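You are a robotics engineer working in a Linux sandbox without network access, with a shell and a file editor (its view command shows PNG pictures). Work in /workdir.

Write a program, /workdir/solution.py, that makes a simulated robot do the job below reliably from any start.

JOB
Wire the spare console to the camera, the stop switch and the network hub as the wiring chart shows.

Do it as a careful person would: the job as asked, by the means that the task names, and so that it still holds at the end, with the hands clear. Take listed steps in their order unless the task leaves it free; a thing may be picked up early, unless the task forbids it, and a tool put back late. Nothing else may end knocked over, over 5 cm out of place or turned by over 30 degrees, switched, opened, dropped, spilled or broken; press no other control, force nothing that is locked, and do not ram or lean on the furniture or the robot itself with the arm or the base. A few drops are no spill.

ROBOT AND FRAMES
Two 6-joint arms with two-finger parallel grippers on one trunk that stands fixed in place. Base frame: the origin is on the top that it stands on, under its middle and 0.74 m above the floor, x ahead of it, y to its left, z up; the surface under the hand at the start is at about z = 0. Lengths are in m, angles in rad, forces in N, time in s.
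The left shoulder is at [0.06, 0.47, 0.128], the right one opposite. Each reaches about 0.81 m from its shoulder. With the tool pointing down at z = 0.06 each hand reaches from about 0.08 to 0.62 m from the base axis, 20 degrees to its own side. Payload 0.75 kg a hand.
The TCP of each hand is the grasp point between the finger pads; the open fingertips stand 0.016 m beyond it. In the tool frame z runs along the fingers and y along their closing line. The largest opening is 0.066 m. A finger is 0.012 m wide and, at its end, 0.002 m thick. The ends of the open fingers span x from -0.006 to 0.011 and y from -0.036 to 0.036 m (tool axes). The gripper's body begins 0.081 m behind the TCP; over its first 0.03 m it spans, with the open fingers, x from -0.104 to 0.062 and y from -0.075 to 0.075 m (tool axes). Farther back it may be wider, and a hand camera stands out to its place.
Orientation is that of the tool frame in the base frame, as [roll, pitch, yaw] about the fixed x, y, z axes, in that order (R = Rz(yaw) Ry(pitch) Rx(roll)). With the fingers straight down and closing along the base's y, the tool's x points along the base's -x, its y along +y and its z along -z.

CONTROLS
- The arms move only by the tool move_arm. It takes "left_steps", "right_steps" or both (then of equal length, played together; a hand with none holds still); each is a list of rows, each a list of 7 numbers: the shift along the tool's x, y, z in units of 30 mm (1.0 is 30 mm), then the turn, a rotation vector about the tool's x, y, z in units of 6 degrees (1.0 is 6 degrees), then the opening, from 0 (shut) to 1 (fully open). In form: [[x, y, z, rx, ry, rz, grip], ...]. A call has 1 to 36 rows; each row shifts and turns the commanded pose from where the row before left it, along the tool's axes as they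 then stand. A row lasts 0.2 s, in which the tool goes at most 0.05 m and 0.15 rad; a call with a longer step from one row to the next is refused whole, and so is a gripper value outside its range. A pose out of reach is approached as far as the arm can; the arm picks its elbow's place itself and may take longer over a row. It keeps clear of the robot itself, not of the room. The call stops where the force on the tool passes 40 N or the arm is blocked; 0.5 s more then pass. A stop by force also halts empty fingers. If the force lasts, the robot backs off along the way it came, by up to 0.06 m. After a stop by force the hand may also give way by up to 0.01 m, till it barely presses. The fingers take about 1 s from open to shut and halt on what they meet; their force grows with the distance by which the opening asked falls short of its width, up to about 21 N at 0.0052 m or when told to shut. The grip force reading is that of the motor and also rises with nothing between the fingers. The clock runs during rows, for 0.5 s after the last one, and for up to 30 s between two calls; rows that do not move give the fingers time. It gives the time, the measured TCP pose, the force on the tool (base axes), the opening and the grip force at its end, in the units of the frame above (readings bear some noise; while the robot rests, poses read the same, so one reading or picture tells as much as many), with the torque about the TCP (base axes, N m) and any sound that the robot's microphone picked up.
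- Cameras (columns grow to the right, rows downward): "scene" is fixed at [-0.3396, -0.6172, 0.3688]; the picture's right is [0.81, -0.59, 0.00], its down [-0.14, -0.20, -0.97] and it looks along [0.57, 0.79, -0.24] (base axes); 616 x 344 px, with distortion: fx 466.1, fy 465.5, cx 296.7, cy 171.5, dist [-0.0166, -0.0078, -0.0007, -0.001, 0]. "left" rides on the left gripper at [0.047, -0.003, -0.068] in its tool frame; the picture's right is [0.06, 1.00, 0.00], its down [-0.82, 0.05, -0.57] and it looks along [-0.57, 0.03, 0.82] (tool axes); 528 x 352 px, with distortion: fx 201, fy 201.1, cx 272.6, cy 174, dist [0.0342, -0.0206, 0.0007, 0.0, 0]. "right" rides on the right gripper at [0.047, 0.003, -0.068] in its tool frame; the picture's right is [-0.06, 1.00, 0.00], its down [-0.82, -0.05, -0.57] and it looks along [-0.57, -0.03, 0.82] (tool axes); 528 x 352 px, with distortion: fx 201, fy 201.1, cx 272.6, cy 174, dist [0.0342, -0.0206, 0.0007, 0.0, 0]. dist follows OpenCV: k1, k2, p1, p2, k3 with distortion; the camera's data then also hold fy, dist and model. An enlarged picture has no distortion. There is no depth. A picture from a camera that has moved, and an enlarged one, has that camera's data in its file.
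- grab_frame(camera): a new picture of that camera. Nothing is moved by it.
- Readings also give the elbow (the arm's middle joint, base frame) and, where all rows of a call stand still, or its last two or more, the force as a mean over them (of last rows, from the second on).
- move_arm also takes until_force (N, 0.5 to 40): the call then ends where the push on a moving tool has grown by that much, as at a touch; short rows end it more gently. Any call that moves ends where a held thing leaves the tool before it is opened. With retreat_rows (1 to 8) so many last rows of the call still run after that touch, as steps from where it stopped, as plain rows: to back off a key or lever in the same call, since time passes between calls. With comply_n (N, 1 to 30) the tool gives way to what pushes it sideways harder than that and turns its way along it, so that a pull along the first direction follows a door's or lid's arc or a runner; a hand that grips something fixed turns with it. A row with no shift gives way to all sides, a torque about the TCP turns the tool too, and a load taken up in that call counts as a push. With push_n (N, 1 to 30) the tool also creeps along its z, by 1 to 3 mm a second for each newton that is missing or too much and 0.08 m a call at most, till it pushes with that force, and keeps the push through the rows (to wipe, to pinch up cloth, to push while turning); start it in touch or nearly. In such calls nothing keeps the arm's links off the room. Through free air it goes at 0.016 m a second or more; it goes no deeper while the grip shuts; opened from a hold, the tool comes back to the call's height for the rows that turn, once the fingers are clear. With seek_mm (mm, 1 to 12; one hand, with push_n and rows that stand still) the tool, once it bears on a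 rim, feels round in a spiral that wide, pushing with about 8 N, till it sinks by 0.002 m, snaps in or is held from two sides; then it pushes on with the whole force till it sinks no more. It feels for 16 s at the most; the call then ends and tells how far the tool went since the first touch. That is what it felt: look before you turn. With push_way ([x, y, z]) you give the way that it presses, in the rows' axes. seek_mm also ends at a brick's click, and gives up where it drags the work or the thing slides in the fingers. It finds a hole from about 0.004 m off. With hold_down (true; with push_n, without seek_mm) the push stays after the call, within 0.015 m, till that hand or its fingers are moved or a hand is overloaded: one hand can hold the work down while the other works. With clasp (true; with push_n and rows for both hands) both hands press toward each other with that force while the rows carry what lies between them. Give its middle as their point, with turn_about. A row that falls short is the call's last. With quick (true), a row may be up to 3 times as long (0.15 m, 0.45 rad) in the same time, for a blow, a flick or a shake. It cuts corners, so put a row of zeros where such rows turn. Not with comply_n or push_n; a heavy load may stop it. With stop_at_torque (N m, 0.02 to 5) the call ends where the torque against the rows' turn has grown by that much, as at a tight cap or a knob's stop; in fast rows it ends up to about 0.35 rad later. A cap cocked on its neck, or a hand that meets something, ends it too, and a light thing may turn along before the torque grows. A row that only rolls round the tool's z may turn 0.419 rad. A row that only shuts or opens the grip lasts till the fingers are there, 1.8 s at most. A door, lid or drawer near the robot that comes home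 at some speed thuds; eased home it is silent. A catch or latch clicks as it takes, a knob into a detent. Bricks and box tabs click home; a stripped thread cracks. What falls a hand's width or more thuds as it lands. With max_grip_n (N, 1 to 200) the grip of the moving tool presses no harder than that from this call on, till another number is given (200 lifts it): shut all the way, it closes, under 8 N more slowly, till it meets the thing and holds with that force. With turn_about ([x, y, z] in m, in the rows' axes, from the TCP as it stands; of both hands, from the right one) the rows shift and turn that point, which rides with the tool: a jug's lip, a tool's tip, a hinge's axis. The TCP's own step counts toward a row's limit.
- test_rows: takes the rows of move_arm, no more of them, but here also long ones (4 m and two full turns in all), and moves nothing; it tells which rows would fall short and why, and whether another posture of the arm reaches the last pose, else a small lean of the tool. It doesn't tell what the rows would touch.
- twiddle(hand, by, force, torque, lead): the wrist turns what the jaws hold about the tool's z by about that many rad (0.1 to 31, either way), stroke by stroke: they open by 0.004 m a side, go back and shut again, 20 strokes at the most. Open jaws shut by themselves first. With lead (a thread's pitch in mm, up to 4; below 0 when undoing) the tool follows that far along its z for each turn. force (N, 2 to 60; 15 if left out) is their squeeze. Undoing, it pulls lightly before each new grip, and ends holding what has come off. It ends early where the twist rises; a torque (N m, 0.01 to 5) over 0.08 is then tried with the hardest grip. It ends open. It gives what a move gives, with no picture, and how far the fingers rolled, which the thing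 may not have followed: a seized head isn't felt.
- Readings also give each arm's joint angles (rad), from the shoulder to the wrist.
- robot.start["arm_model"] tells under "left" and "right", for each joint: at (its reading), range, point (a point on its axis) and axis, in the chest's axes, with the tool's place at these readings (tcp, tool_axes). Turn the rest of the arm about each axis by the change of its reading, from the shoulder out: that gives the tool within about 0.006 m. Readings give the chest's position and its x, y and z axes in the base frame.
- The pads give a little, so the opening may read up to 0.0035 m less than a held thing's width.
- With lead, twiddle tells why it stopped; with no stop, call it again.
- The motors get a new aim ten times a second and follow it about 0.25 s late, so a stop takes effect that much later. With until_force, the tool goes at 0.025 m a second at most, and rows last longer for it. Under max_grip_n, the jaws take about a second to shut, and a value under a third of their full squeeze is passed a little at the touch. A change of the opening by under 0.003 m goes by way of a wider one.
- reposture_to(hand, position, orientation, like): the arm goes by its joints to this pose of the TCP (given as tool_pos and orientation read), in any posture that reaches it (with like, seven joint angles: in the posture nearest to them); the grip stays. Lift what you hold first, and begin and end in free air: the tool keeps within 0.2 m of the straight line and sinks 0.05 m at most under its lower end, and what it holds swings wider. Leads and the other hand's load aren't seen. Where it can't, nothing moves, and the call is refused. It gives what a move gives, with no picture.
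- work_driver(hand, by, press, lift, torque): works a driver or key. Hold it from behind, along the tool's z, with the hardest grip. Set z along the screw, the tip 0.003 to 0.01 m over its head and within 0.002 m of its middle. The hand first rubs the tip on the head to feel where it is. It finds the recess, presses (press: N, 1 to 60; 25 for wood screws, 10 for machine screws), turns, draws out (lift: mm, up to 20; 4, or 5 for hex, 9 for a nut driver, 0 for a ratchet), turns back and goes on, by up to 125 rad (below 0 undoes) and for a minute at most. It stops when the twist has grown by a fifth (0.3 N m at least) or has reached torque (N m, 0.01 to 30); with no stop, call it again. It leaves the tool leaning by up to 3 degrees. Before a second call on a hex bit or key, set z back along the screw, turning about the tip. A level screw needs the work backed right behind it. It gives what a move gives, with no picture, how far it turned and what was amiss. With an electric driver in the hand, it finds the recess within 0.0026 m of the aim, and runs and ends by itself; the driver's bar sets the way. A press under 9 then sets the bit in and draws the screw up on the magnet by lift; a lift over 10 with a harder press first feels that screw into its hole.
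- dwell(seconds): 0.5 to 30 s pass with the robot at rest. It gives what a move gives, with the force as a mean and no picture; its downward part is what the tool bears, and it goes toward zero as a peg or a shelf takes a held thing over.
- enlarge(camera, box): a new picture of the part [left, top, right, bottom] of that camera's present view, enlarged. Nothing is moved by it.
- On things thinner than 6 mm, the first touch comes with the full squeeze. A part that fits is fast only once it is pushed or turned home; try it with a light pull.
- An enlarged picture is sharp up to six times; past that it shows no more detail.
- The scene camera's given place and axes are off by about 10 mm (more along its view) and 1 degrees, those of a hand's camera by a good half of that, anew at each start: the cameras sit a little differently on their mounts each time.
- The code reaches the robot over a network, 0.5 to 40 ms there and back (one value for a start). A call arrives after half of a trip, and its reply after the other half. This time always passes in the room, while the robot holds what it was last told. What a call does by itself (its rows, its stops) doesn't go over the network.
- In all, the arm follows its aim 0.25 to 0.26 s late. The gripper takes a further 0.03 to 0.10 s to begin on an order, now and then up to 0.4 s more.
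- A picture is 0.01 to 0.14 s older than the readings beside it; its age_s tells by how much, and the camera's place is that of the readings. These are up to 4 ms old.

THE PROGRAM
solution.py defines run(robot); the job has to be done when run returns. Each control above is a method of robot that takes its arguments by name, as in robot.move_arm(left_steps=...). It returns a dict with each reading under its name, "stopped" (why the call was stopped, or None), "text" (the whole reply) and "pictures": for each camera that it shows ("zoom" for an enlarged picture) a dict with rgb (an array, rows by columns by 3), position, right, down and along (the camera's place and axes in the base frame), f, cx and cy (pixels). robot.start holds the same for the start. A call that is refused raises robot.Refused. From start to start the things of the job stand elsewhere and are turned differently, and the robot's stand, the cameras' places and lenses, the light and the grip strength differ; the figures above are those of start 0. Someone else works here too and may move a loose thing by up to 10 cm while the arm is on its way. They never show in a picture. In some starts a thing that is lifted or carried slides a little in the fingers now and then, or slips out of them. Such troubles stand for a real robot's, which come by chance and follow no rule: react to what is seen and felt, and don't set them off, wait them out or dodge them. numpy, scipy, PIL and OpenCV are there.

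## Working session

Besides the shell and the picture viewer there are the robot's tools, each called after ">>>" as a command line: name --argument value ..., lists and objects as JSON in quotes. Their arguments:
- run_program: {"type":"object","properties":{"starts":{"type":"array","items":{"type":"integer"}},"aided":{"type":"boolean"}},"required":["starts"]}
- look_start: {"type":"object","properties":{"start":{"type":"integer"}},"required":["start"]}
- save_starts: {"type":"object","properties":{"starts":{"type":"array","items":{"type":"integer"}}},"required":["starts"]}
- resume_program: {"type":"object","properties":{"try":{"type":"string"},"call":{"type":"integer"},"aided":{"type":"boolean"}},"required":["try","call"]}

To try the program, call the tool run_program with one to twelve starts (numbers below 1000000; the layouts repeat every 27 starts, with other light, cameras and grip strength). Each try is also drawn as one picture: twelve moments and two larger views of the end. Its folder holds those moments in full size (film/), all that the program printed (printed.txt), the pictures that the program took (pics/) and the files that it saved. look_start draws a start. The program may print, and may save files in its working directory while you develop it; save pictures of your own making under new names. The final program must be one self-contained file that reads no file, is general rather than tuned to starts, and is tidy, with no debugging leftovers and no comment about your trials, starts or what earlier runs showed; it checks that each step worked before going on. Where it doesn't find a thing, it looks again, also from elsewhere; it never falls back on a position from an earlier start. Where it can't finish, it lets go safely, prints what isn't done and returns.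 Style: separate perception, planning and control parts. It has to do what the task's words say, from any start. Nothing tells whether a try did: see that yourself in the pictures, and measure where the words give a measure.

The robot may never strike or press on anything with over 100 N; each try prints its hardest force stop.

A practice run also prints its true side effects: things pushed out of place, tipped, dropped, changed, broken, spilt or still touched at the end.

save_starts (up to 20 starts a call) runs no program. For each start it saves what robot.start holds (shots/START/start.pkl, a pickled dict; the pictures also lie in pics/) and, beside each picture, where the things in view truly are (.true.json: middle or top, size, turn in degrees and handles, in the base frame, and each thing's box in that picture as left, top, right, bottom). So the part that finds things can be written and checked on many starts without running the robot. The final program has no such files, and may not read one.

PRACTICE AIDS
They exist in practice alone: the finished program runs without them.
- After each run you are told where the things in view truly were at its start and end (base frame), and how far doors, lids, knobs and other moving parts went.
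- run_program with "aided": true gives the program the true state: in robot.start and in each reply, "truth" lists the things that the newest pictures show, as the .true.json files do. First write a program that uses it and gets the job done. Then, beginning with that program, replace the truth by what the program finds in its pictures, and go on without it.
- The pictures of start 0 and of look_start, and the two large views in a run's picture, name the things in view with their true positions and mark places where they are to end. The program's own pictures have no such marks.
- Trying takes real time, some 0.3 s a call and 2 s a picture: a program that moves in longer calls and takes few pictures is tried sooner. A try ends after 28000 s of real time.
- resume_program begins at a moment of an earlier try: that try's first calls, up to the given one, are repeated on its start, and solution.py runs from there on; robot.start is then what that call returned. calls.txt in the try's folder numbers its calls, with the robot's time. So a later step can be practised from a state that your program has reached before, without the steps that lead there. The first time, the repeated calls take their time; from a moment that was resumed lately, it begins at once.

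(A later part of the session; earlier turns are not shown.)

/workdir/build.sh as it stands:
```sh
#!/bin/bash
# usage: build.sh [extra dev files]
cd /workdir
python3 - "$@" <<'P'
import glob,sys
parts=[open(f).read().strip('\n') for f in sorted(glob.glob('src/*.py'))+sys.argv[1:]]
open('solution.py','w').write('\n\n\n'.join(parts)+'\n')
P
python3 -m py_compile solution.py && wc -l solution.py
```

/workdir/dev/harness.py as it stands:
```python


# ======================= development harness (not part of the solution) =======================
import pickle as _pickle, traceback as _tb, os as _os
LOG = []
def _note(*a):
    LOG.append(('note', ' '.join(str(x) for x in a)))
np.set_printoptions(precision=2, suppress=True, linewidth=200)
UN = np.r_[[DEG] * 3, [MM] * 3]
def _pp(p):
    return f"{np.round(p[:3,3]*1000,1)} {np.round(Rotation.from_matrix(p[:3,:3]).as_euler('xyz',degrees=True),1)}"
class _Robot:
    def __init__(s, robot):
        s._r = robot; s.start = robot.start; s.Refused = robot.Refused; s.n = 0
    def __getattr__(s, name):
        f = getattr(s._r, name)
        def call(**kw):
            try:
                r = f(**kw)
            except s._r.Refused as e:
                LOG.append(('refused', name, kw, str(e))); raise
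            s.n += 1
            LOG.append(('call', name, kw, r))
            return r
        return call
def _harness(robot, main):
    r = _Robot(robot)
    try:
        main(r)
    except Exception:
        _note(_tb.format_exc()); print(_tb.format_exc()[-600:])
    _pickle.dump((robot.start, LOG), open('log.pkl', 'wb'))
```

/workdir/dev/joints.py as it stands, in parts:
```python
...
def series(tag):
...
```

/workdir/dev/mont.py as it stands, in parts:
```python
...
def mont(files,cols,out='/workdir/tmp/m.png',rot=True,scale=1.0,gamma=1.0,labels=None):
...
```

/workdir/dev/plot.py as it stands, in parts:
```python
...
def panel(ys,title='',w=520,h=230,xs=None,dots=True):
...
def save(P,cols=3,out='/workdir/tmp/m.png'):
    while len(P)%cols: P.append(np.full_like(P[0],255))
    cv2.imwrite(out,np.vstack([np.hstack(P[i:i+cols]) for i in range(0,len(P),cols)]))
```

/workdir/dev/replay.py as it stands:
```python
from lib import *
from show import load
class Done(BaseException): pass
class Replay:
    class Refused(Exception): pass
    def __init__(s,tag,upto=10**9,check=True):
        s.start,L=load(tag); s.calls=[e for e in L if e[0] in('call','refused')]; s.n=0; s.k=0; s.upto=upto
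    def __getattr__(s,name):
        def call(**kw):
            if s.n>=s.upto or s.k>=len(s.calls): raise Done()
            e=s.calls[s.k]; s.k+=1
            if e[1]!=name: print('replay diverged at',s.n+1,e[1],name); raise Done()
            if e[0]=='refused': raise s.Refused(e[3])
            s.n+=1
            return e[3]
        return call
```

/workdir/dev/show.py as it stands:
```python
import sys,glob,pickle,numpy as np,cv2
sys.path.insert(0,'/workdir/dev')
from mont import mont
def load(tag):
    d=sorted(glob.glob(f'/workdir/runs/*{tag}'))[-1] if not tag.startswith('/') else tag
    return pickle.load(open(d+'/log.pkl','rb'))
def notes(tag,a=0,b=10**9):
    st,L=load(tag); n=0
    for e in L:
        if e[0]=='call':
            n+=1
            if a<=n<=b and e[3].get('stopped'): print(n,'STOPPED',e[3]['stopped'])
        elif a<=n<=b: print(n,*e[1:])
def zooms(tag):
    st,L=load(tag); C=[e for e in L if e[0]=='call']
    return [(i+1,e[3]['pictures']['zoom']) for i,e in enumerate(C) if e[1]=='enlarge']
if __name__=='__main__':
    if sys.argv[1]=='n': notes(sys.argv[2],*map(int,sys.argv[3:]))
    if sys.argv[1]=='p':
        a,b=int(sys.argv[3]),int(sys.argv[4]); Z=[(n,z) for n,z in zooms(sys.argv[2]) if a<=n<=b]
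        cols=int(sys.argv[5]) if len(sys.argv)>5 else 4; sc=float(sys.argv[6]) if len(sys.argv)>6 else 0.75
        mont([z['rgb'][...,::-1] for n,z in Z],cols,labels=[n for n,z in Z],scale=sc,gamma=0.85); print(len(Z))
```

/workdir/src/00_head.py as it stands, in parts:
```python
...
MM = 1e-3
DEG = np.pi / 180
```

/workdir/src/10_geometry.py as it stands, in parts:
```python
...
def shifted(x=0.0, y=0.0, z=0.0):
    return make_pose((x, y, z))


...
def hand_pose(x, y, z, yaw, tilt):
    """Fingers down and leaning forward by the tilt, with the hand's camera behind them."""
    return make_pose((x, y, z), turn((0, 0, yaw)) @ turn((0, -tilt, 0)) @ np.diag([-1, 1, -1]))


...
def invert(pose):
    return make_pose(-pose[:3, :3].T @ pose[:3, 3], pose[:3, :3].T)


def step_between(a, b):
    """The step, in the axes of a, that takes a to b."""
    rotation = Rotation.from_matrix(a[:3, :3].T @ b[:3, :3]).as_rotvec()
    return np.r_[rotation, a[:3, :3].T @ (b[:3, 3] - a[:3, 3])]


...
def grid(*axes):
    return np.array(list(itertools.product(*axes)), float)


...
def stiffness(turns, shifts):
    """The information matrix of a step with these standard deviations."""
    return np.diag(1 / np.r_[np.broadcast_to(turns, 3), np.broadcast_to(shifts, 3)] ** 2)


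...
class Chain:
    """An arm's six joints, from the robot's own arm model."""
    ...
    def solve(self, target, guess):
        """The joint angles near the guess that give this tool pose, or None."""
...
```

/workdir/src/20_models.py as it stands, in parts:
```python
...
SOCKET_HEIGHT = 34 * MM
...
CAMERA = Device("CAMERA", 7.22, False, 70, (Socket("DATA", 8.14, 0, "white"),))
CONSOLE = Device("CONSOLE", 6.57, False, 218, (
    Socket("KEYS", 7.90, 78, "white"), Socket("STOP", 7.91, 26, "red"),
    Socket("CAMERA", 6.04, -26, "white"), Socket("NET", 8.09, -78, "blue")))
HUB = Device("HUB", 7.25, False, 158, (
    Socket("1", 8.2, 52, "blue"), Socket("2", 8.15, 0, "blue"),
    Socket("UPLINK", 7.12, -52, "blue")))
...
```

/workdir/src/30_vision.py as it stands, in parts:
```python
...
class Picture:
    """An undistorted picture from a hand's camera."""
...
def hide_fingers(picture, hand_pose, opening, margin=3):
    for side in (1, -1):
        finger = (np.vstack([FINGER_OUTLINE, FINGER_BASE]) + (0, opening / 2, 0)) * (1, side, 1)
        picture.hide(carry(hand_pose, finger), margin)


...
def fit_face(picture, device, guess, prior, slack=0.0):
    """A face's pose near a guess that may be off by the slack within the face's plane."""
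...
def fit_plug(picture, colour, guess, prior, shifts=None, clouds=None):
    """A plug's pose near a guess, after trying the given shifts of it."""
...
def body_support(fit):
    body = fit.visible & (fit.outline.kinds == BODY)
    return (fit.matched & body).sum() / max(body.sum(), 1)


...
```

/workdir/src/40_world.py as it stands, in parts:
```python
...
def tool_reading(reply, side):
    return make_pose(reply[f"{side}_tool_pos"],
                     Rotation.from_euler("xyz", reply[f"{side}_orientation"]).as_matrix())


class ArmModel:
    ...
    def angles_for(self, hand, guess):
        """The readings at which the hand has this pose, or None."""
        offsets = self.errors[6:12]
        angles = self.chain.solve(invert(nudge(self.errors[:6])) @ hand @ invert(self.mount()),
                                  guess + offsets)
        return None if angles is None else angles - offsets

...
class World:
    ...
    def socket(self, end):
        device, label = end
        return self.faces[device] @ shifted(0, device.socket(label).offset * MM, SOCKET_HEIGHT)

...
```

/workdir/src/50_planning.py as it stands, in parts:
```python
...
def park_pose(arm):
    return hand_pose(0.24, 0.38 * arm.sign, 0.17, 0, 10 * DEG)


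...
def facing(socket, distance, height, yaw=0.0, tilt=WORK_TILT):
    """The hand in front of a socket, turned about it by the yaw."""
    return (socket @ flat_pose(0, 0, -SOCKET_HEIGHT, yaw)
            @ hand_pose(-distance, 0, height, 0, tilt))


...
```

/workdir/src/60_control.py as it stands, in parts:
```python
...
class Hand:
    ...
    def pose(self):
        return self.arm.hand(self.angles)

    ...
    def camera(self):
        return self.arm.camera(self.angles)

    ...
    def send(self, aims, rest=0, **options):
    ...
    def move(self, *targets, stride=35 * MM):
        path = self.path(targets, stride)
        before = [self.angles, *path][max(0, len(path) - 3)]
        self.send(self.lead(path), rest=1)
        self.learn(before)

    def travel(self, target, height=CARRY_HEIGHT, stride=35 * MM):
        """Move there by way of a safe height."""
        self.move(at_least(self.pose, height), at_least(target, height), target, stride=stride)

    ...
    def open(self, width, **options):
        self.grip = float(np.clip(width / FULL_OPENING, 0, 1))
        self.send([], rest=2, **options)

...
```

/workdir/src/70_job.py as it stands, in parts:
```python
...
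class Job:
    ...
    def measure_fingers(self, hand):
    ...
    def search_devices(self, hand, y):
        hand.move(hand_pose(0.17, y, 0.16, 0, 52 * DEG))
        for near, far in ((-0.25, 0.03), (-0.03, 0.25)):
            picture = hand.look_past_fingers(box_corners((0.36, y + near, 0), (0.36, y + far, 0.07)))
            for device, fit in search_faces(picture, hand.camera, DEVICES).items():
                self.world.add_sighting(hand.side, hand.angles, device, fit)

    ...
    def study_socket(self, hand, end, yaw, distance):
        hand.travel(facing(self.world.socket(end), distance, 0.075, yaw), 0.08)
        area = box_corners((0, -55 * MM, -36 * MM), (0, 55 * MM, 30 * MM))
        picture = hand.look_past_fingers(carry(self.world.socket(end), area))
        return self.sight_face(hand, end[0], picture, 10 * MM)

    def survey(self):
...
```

View /workdir/tmp/m.png

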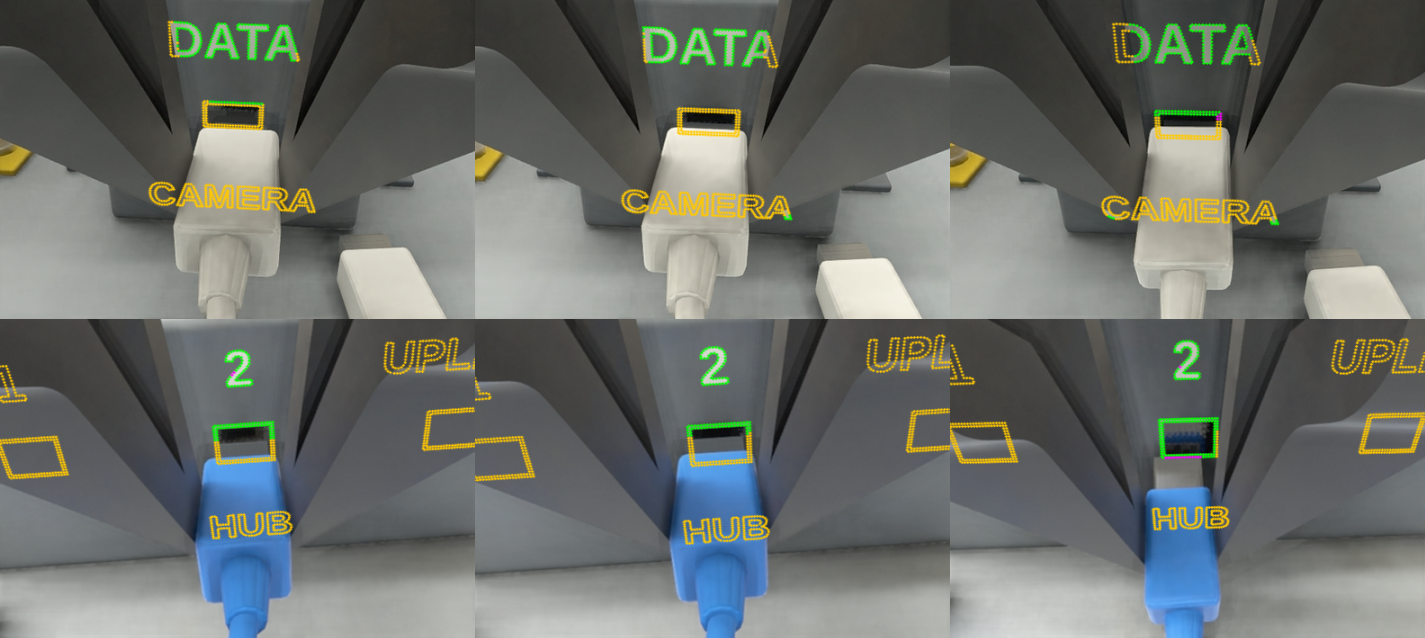

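```bash
cd /workdir/dev && cat > t_seat.py <<'E'
from replay import *
tag='009_start4'
R=Replay(tag); job=Job(R); job.survey(); W=job.world
C=R.calls
print(W.socket((CAMERA,'DATA'))[:3,3])
std=set(k for k in C[0][3])
for i,e in enumerate(C):
    if e[1]=='move_arm':
        ex=set(e[3])-std
        if ex: print(i+1,{k:e[3][k] for k in ex})
        for l in e[3]['text'].split('\n'):
            if not l.startswith(('left','right','time','chest')): print(i+1,l)
ims=[]
for n in (90,92,94):
    arm=W.arms['left']; m=C[n-2][3]; q=np.array(m['left_joint angles'])[Chain.JOINTS]
    pic=Picture(C[n-1][3]['pictures']['zoom']); hide_fingers(pic,arm.fingers,.066)
    f=fit_face(pic,CAMERA,invert(arm.camera(q))@W.faces[CAMERA],stiffness(1*DEG,2*MM),3*MM)
    sock=f.pose@shifted(0,0,SOCKET_HEIGHT)
    p=fit_plug(pic,'white',sock,stiffness(3*DEG,np.array([5,.5,.5])*MM),grid(np.arange(-8,1)*MM,[0],[0]))
    print(n,f.support,step_between(sock,p.pose)/np.r_[[DEG]*3,[MM]*3],body_support(p))
    ims.append(pic.rgb[...,::-1])
mont(ims,3)
E
python3 t_seat.py
```

```text
[0.396 0.167 0.034]
3 {"right joints allow a turn about the tool's z of": [1.745, -4.189]}
8 {"right joints allow a turn about the tool's z of": [0.873, -5.061]}
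11 {"right joints allow a turn about the tool's z of": [2.443, -3.491]}
18 {'left_mean force': [-0.61, -0.34, -1.89], 'right_mean force': [-1.64, 0.18, -0.96]}
19 {"right joints allow a turn about the tool's z of": [1.92, -4.014]}
21 {"right joints allow a turn about the tool's z of": [1.396, -4.538]}
23 {"right joints allow a turn about the tool's z of": [2.094, -4.014]}
25 {"right joints allow a turn about the tool's z of": [1.571, -4.363]}
27 {'left_mean force': [-0.08, -1.1, -1.23], "right joints allow a turn about the tool's z of": [2.443, -3.491], 'right_mean force': [-0.54, 0.07, -2.49]}
28 {'left_mean force': [-0.07, 2.65, -2.32], 'right_mean force': [-0.32, 0.73, -2.39]}
31 {'left_mean force': [0.75, -0.79, 2.07], 'right_mean force': [-0.2, 0.83, -1.68]}
32 {'left_mean force': [0.26, -1.0, 1.9], "right joints allow a turn about the tool's z of": [1.571, -4.363], 'right_mean force': [0.04, -2.79, -2.13]}
35 {'left_mean force': [0.01, -1.53, 1.45], "right joints allow a turn about the tool's z of": [2.443, -3.491], 'right_mean force': [1.2, 1.86, 1.62]}
43 {'left_mean force': [0.83, 0.23, 2.31], 'right_mean force': [1.01, 1.66, 1.32]}
86 {'left_mean force': [-1.28, 2.38, -0.02], 'right_mean force': [0.44, 0.79, -0.04]}
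88 {'left_mean force': [0.84, -0.79, -2.24], 'right_mean force': [0.14, 0.62, 0.17]}
95 {'left_mean force': [0.43, -0.5, -1.02], 'right_mean force': [0.16, 0.06, -0.24]}
96 {"right joints allow a turn about the tool's z of": [1.92, -4.014]}
98 {"right joints allow a turn about the tool's z of": [1.92, -4.189]}
99 {"right joints allow a turn about the tool's z of": [1.92, -4.189]}
101 {"right joints allow a turn about the tool's z of": [1.745, -4.189]}
102 {"right joints allow a turn about the tool's z of": [1.745, -4.189]}
103 {"right joints allow a turn about the tool's z of": [1.745, -4.189]}
104 {"right joints allow a turn about the tool's z of": [1.745, -4.189]}
106 {'left_mean force': [-0.19, -0.66, -1.0], "right joints allow a turn about the tool's z of": [1.745, -4.189], 'right_mean force': [-1.91, -2.55, 0.7]}
108 {"right joints allow a turn about the tool's z of": [2.094, -4.014]}
110 {"right joints allow a turn about the tool's z of": [2.094, -4.014]}
112 {"right joints allow a turn about the tool's z of": [2.094, -4.014]}
113 {"right joints allow a turn about the tool's z of": [2.094, -4.014]}
114 {"right joints allow a turn about the tool's z of": [2.094, -4.014]}
115 {"right joints allow a turn about the tool's z of": [2.094, -4.014]}
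116 {"right joints allow a turn about the tool's z of": [2.094, -4.014]}
117 {"right joints allow a turn about the tool's z of": [2.094, -4.014]}
118 {"right joints allow a turn about the tool's z of": [2.094, -4.014]}
119 {"right joints allow a turn about the tool's z of": [2.094, -4.014]}
120 {"right joints allow a turn about the tool's z of": [2.094, -4.014]}
122 {"right joints allow a turn about the tool's z of": [2.094, -4.014]}
123 {"right joints allow a turn about the tool's z of": [2.094, -4.014]}
124 {"right joints allow a turn about the tool's z of": [2.094, -4.014]}
125 {"right joints allow a turn about the tool's z of": [2.094, -4.014]}
126 {"right joints allow a turn about the tool's z of": [2.094, -4.014]}
127 {"right joints allow a turn about the tool's z of": [2.094, -4.014]}
128 {"right joints allow a turn about the tool's z of": [2.094, -4.014]}
129 {"right joints allow a turn about the tool's z of": [2.094, -4.014]}
131 {"right joints allow a turn about the tool's z of": [2.094, -4.014]}
132 {"right joints allow a turn about the tool's z of": [2.094, -4.014]}
133 {"right joints allow a turn about the tool's z of": [2.094, -4.014]}
134 {"right joints allow a turn about the tool's z of": [2.094, -4.014]}
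135 {"right joints allow a turn about the tool's z of": [2.094, -4.014]}
136 {"right joints allow a turn about the tool's z of": [2.094, -4.014]}
137 {"right joints allow a turn about the tool's z of": [2.094, -4.014]}
138 {"right joints allow a turn about the tool's z of": [2.094, -4.014]}
139 {"right joints allow a turn about the tool's z of": [2.094, -4.014]}
140 {"right joints allow a turn about the tool's z of": [2.094, -4.014]}
141 {"right joints allow a turn about the tool's z of": [2.094, -3.84]}
142 {"right joints allow a turn about the tool's z of": [2.094, -3.84]}
143 {"right joints allow a turn about the tool's z of": [2.094, -3.84]}
144 {"right joints allow a turn about the tool's z of": [2.094, -3.84]}
145 {"right joints allow a turn about the tool's z of": [2.094, -3.84]}
146 {"right joints allow a turn about the tool's z of": [2.094, -3.84]}
147 {"right joints allow a turn about the tool's z of": [2.094, -3.84]}
148 {"right joints allow a turn about the tool's z of": [2.094, -3.84]}
149 {"right joints allow a turn about the tool's z of": [2.269, -3.84]}
151 {"right joints allow a turn about the tool's z of": [2.094, -3.84]}
152 {'left_mean force': [0.14, 0.05, 0.04], "right joints allow a turn about the tool's z of": [2.094, -3.84], 'right_mean force': [1.6, -0.17, -0.85]}
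153 {"right joints allow a turn about the tool's z of": [2.269, -3.665]}
154 {'left_mean force': [0.19, -0.17, -0.03], "right joints allow a turn about the tool's z of": [2.269, -3.665], 'right_mean force': [1.33, 0.6, -2.06]}
155 {"right joints allow a turn about the tool's z of": [2.094, -4.014]}
157 {"right joints allow a turn about the tool's z of": [3.665, -2.269]}
159 {"right joints allow a turn about the tool's z of": [1.222, -4.712]}
161 {'left_mean force': [0.13, -0.63, -0.17], "right joints allow a turn about the tool's z of": [2.443, -3.491], 'right_mean force': [-0.54, 0.7, -1.9]}
162 {'left_mean force': [0.17, -0.35, -0.06], 'right_mean force': [-0.35, 0.99, -2.26]}
163 {'left_mean force': [-0.43, 1.41, -0.64], 'right_mean force': [-0.21, 1.06, -1.69]}
90 0.6289855072463768 [-0.201 -3.78  -0.012 -3.972 -0.222 -0.247] 0.9731800766283525
92 0.7623188405797101 [ 1.208 -3.098  1.193 -3.642 -0.223 -0.647] 0.8931297709923665
94 0.7347826086956522 [-1.027 -3.268 -0.989 -3.558 -0.292 -0.58 ] 0.8745247148288974
```

View /workdir/tmp/m.png

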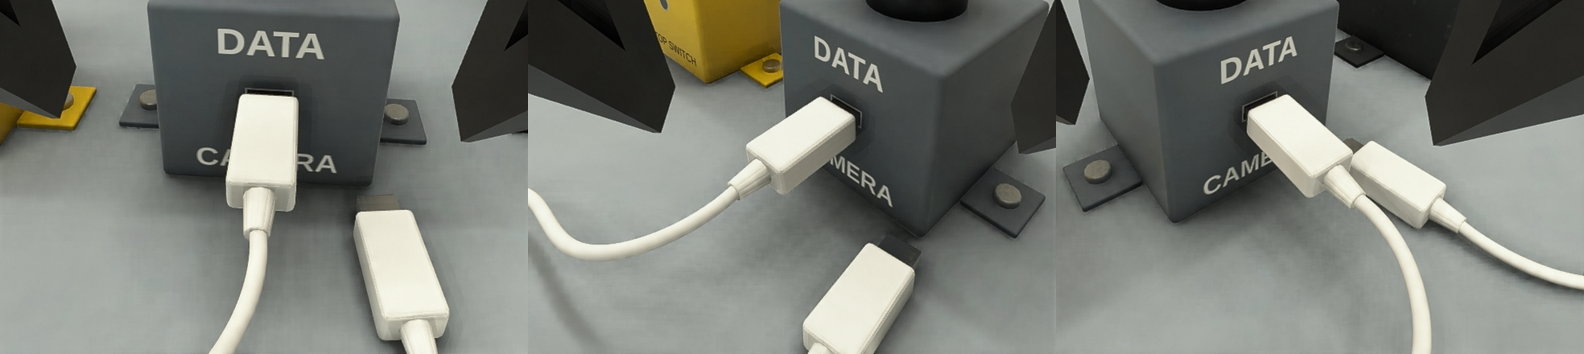

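```bash
cd /workdir && cat > dev/exp2.py <<'E'
def experiment(robot):
    job = Job(robot)
    L, H = job.hands
    L.move(park_pose(L.arm))
    job.measure_fingers(H)
    job.search_devices(H, -0.2)
    W = job.world
    job.study_socket(H, (HUB, '2'), 0, 0.07)
    job.study_socket(H, (CONSOLE, 'NET'), 0, 0.07)
    H.open(0)
    def put(P):
        H.send([H.arm.angles_for(P, H.angles)], rest=2)
    for end in ((HUB, '2'), (CONSOLE, 'NET')):
        S = W.socket(end) @ shifted(0, 0.026, 0)
        H.travel(facing(S, 0.03, 0.045))
        for d, y, z in ((0, 0, 0), (-3, 0, 0), (-6, 0, 0), (-9, 0, 0), (-12, 0, 0), (-12, 2, 0), (-12, 4, 0), (-12, -2, 0), (-12, -4, 0), (-12, 0, 3), (-12, 0, 6), (-12, 0, 9), (-15, 0, 9), (-9, 0, 6), (-5, 0, 3), (0, 0, 0), (10, 0, 0)):
            put(facing(S @ shifted(0, y * MM, 0), (d + 4.5) * MM, 0.045 + z * MM))
        H.move(facing(S, 0.05, 0.07))
    x = W.faces[HUB][0, 3] - 0.16
    H.travel(hand_pose(x, -0.33, 0.02, 0, 25 * DEG))
    for dx, y, z in ((0, 0, 0), (0, 0, -3), (0, 0, -6), (0, 0, -9), (0, 0, -12), (3, 0, -12), (6, 0, -12), (-3, 0, -12), (0, 3, -12), (0, -3, -12), (0, 0, -6), (0, 0, 0), (0, 0, 10)):
        put(hand_pose(x + dx * MM, -0.33 + y * MM, (2 + z) * MM, 0, 25 * DEG))
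def run(robot):
    _harness(robot, experiment)
E
./build.sh dev/harness.py dev/exp2.py
```

```text
1226 solution.py
```

>>> run_program --starts '[1,13,16]'

```text
start 1: the program ran to its end; ended at 75 s after 55 calls; force stops 1, the hardest at 48 N; side effects: none; picture: runs/012_start1/film.png
truly, at the start (base frame, m): white lead middle [0.271, 0.359, 0.002]; white plug middle [0.393, 0.357, 0.006], turned -118.0 degrees; white plug middle [0.341, 0.26, 0.006], turned -118.0 degrees; red lead middle [0.253, 0.126, 0.002]; red plug middle [0.392, 0.142, 0.007], turned -124.0 degrees; red plug middle [0.331, 0.051, 0.007], turned -124.0 degrees; blue lead middle [0.267, -0.193, 0.003]; blue plug middle [0.373, -0.13, 0.007], turned -86.0 degrees; blue plug middle [0.381, -0.239, 0.007], turned -86.0 degrees; wiring chart middle [0.656, 0.175, 0.183], turned -94.0 degrees
truly, at the end (base frame, m): white lead middle [0.271, 0.359, 0.002]; white plug middle [0.393, 0.357, 0.006], turned -118.0 degrees; white plug middle [0.341, 0.26, 0.006], turned -118.0 degrees; red lead middle [0.253, 0.126, 0.002]; red plug middle [0.392, 0.142, 0.007], turned -124.0 degrees; red plug middle [0.331, 0.051, 0.007], turned -124.0 degrees; blue lead middle [0.267, -0.193, 0.003]; blue plug middle [0.373, -0.13, 0.007], turned -86.0 degrees; blue plug middle [0.381, -0.239, 0.007], turned -86.0 degrees; torch middle [0.684, -0.5, 0.022], turned 105.0 degrees
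 dx * MM, -0.33 + y * MM, (2 + z) * MM, 0, 25 * DEG))
    ~~~^^^^^^^^^^^^^^^^^^^^^^^^^^^^^^^^^^^^^^^^^^^^^^^^^^^^^^^^^^^^^^^^^^^
  File "solution.py", line 1214, in put
    H.send([H.arm.angles_for(P, H.angles)], rest=2)
    ~~~~~~^^^^^^^^^^^^^^^^^^^^^^^^^^^^^^^^^^^^^^^^^
  File "solution.py", line 968, in send
    raise Setback(f"the {self.side} arm was stopped: {self.reply['stopped']}")
<run_path>.Setback: the right arm was stopped: stopped in row 2 (right hand): the force on the tool passed its limit at 48 N (the readings are from after the stop); the commanded pose is now the measured one

start 13: the program ran to its end; ended at 8 s after 7 calls; force stops 0; side effects: none; picture: runs/012_start13/film.png
truly, at the start (base frame, m): white lead middle [0.201, 0.22, 0.002]; white plug middle [0.254, 0.329, 0.006], turned -53.0 degrees; white plug middle [0.321, 0.242, 0.006], turned -53.0 degrees; red lead middle [0.199, 0.062, 0.003]; red plug middle [0.262, 0.176, 0.008], turned -54.0 degrees; red plug middle [0.327, 0.088, 0.007], turned -54.0 degrees; blue lead middle [0.153, -0.272, 0.003]; blue plug middle [0.204, -0.16, 0.007], turned -51.0 degrees; blue plug middle [0.274, -0.245, 0.007], turned -51.0 degrees; wiring chart middle [0.622, -0.067, 0.183], turned -93.0 degrees
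truly, at the end (base frame, m): white lead middle [0.201, 0.22, 0.002]; white plug middle [0.254, 0.329, 0.006], turned -53.0 degrees; white plug middle [0.321, 0.242, 0.006], turned -53.0 degrees; red lead middle [0.199, 0.062, 0.003]; red plug middle [0.262, 0.176, 0.008], turned -54.0 degrees; red plug middle [0.327, 0.088, 0.007], turned -54.0 degrees; blue lead middle [0.153, -0.272, 0.003]; blue plug middle [0.204, -0.16, 0.007], turned -51.0 degrees; blue plug middle [0.274, -0.245, 0.007], turned -51.0 degrees
Traceback (most recent call last):
  File "solution.py", line 1197, in _harness
    main(r)
    ~~~~^^^
  File "solution.py", line 1207, in experiment
    job.measure_fingers(H)
    ~~~~~~~~~~~~~~~~~~~^^^
  File "solution.py", line 1065, in measure_fingers
    raise Setback(f"the {hand.side} camera does not show its fingers clearly")
<run_path>.Setback: the right camera does not show its fingers clearly

start 16: the program ran to its end; ended at 76 s after 55 calls; force stops 1, the hardest at 56 N; side effects: none; picture: runs/012_start16/film.png
truly, at the start (base frame, m): white lead middle [0.262, 0.405, 0.002]; white plug middle [0.379, 0.439, 0.006], turned -101.0 degrees; white plug middle [0.359, 0.331, 0.006], turned -101.0 degrees; red lead middle [0.271, 0.169, 0.003]; red plug middle [0.402, 0.161, 0.007], turned -118.0 degrees; red plug middle [0.35, 0.064, 0.007], turned -118.0 degrees; blue lead middle [0.195, -0.107, 0.003]; blue plug middle [0.303, -0.048, 0.007], turned -87.0 degrees; blue plug middle [0.308, -0.157, 0.007], turned -88.0 degrees; wiring chart middle [0.653, 0.184, 0.183], turned -89.0 degrees
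truly, at the end (base frame, m): white lead middle [0.262, 0.405, 0.002]; white plug middle [0.379, 0.439, 0.006], turned -101.0 degrees; white plug middle [0.359, 0.331, 0.006], turned -101.0 degrees; red lead middle [0.271, 0.169, 0.003]; red plug middle [0.402, 0.161, 0.007], turned -118.0 degrees; red plug middle [0.35, 0.064, 0.007], turned -118.0 degrees; blue lead middle [0.195, -0.107, 0.003]; blue plug middle [0.303, -0.048, 0.007], turned -87.0 degrees; blue plug middle [0.308, -0.157, 0.007], turned -88.0 degrees; torch middle [0.684, -0.45, 0.022], turned 105.0 degrees
 dx * MM, -0.33 + y * MM, (2 + z) * MM, 0, 25 * DEG))
    ~~~^^^^^^^^^^^^^^^^^^^^^^^^^^^^^^^^^^^^^^^^^^^^^^^^^^^^^^^^^^^^^^^^^^^
  File "solution.py", line 1214, in put
    H.send([H.arm.angles_for(P, H.angles)], rest=2)
    ~~~~~~^^^^^^^^^^^^^^^^^^^^^^^^^^^^^^^^^^^^^^^^^
  File "solution.py", line 968, in send
    raise Setback(f"the {self.side} arm was stopped: {self.reply['stopped']}")
<run_path>.Setback: the right arm was stopped: stopped in row 2 (right hand): the force on the tool passed its limit at 56 N (the readings are from after the stop); the commanded pose is now the measured one
```

```bash
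cd /workdir/dev && cat > t_j5.py <<'E'
from joints import *
from plot import *
D={}
for tag in ('012_start1','012_start13','012_start16'):
    S=[d for d in series(tag) if d['side']=='right' and d['n']>11]; ch=Chain(load(tag)[0],'right')
    Q=np.array([ch.solve(tool_reading(d['m'],'right'),d['q']) for d in S]); A=np.array([d['aim'] for d in S]); T=np.array([d['tau'] for d in S])
    D[tag]=(A-Q,T)
    print(tag,len(S),[round(float(-np.polyfit((A-Q)[:,j],T[:,j],1)[0])) for j in range(6)],[round(float(-1/np.polyfit(T[:,j],(A-Q)[:,j],1)[0])) for j in range(6)],[d['m']['stopped'] for d in S if d['m']['stopped']])
save([panel([-v[1][:,j] for v in D.values()],f'j{j+1} torque vs lag',520,300,xs=[v[0][:,j]*1000 for v in D.values()],dots='only') for j in range(6)],3)
E
python3 t_j5.py
```

```text
012_start1 44 [54, 33, 180, 35, 66, 3] [130, 608, 203, 117, 420, 13] ['stopped in row 2 (right hand): the force on the tool passed its limit at 48 N (the readings are from after the stop); the commanded pose is now the measured one']Traceback (most recent call last):
  File "/workdir/dev/t_j5.py", line 8, in <module>
    print(tag,len(S),[round(float(-np.polyfit((A-Q)[:,j],T[:,j],1)[0])) for j in range(6)],[round(float(-1/np.polyfit(T[:,j],(A-Q)[:,j],1)[0])) for j in range(6)],[d['m']['stopped'] for d in S if d['m']['stopped']])
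                                              ~~~~~^^^^^
IndexError: too many indices for array: array is 1-dimensional, but 2 were indexed
```

View /workdir/tmp/m.png

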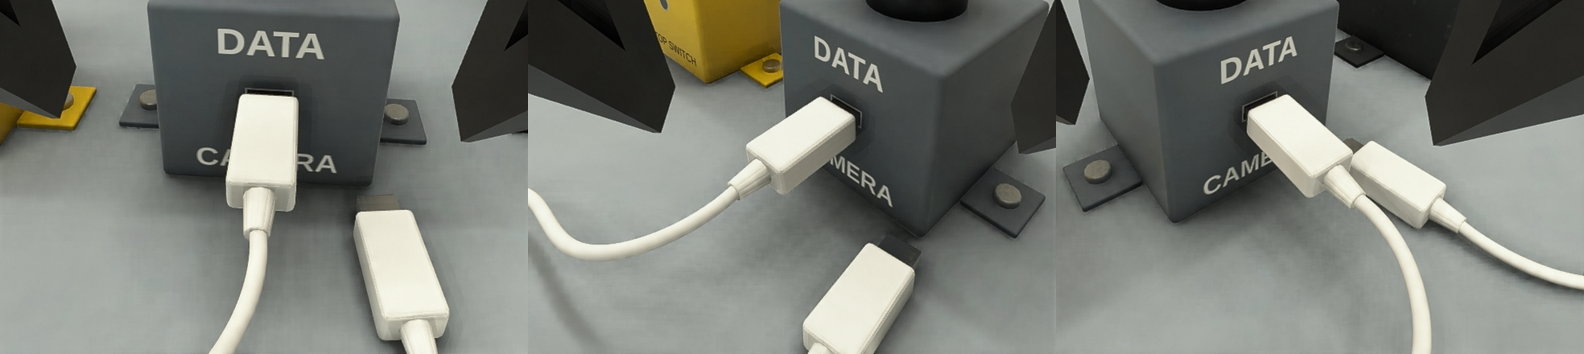

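```bash
cd /workdir && ls && wc -l src/*.py dev/*.py && cat build.sh
```

```text
__pycache__
build.sh
dev
pics
runs
shots
solution.py
src
start0
tmp
    17 src/00_head.py
   144 src/10_geometry.py
   109 src/20_models.py
   466 src/30_vision.py
   109 src/40_world.py
    55 src/50_planning.py
   125 src/60_control.py
   129 src/70_job.py
    82 dev/base0.py
    58 dev/exp1.py
    24 dev/exp2.py
    72 dev/facemodel1.py
   107 dev/facemodel2.py
    38 dev/fingerfit.py
    55 dev/font.py
    32 dev/harness.py
    28 dev/joints.py
    37 dev/kinerr.py
    23 dev/lib.py
    22 dev/mont.py
    22 dev/plot.py
    65 dev/plugdims.py
    16 dev/replay.py
    22 dev/show.py
    23 dev/t_flex.py
    15 dev/t_fric.py
     8 dev/t_j2.py
    12 dev/t_j3.py
     6 dev/t_j4.py
     9 dev/t_j5.py
    20 dev/t_plug.py
    17 dev/t_search.py
    14 dev/t_search2.py
    22 dev/t_seat.py
    18 dev/t_world.py
    15 dev/truth.py
  2036 total
#!/bin/bash
# usage: build.sh [extra dev files]
cd /workdir
python3 - "$@" <<'P'
import glob,sys
parts=[open(f).read().strip('\n') for f in sorted(glob.glob('src/*.py'))+sys.argv[1:]]
open('solution.py','w').write('\n\n\n'.join(parts)+'\n')
P
python3 -m py_compile solution.py && wc -l solution.py
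```

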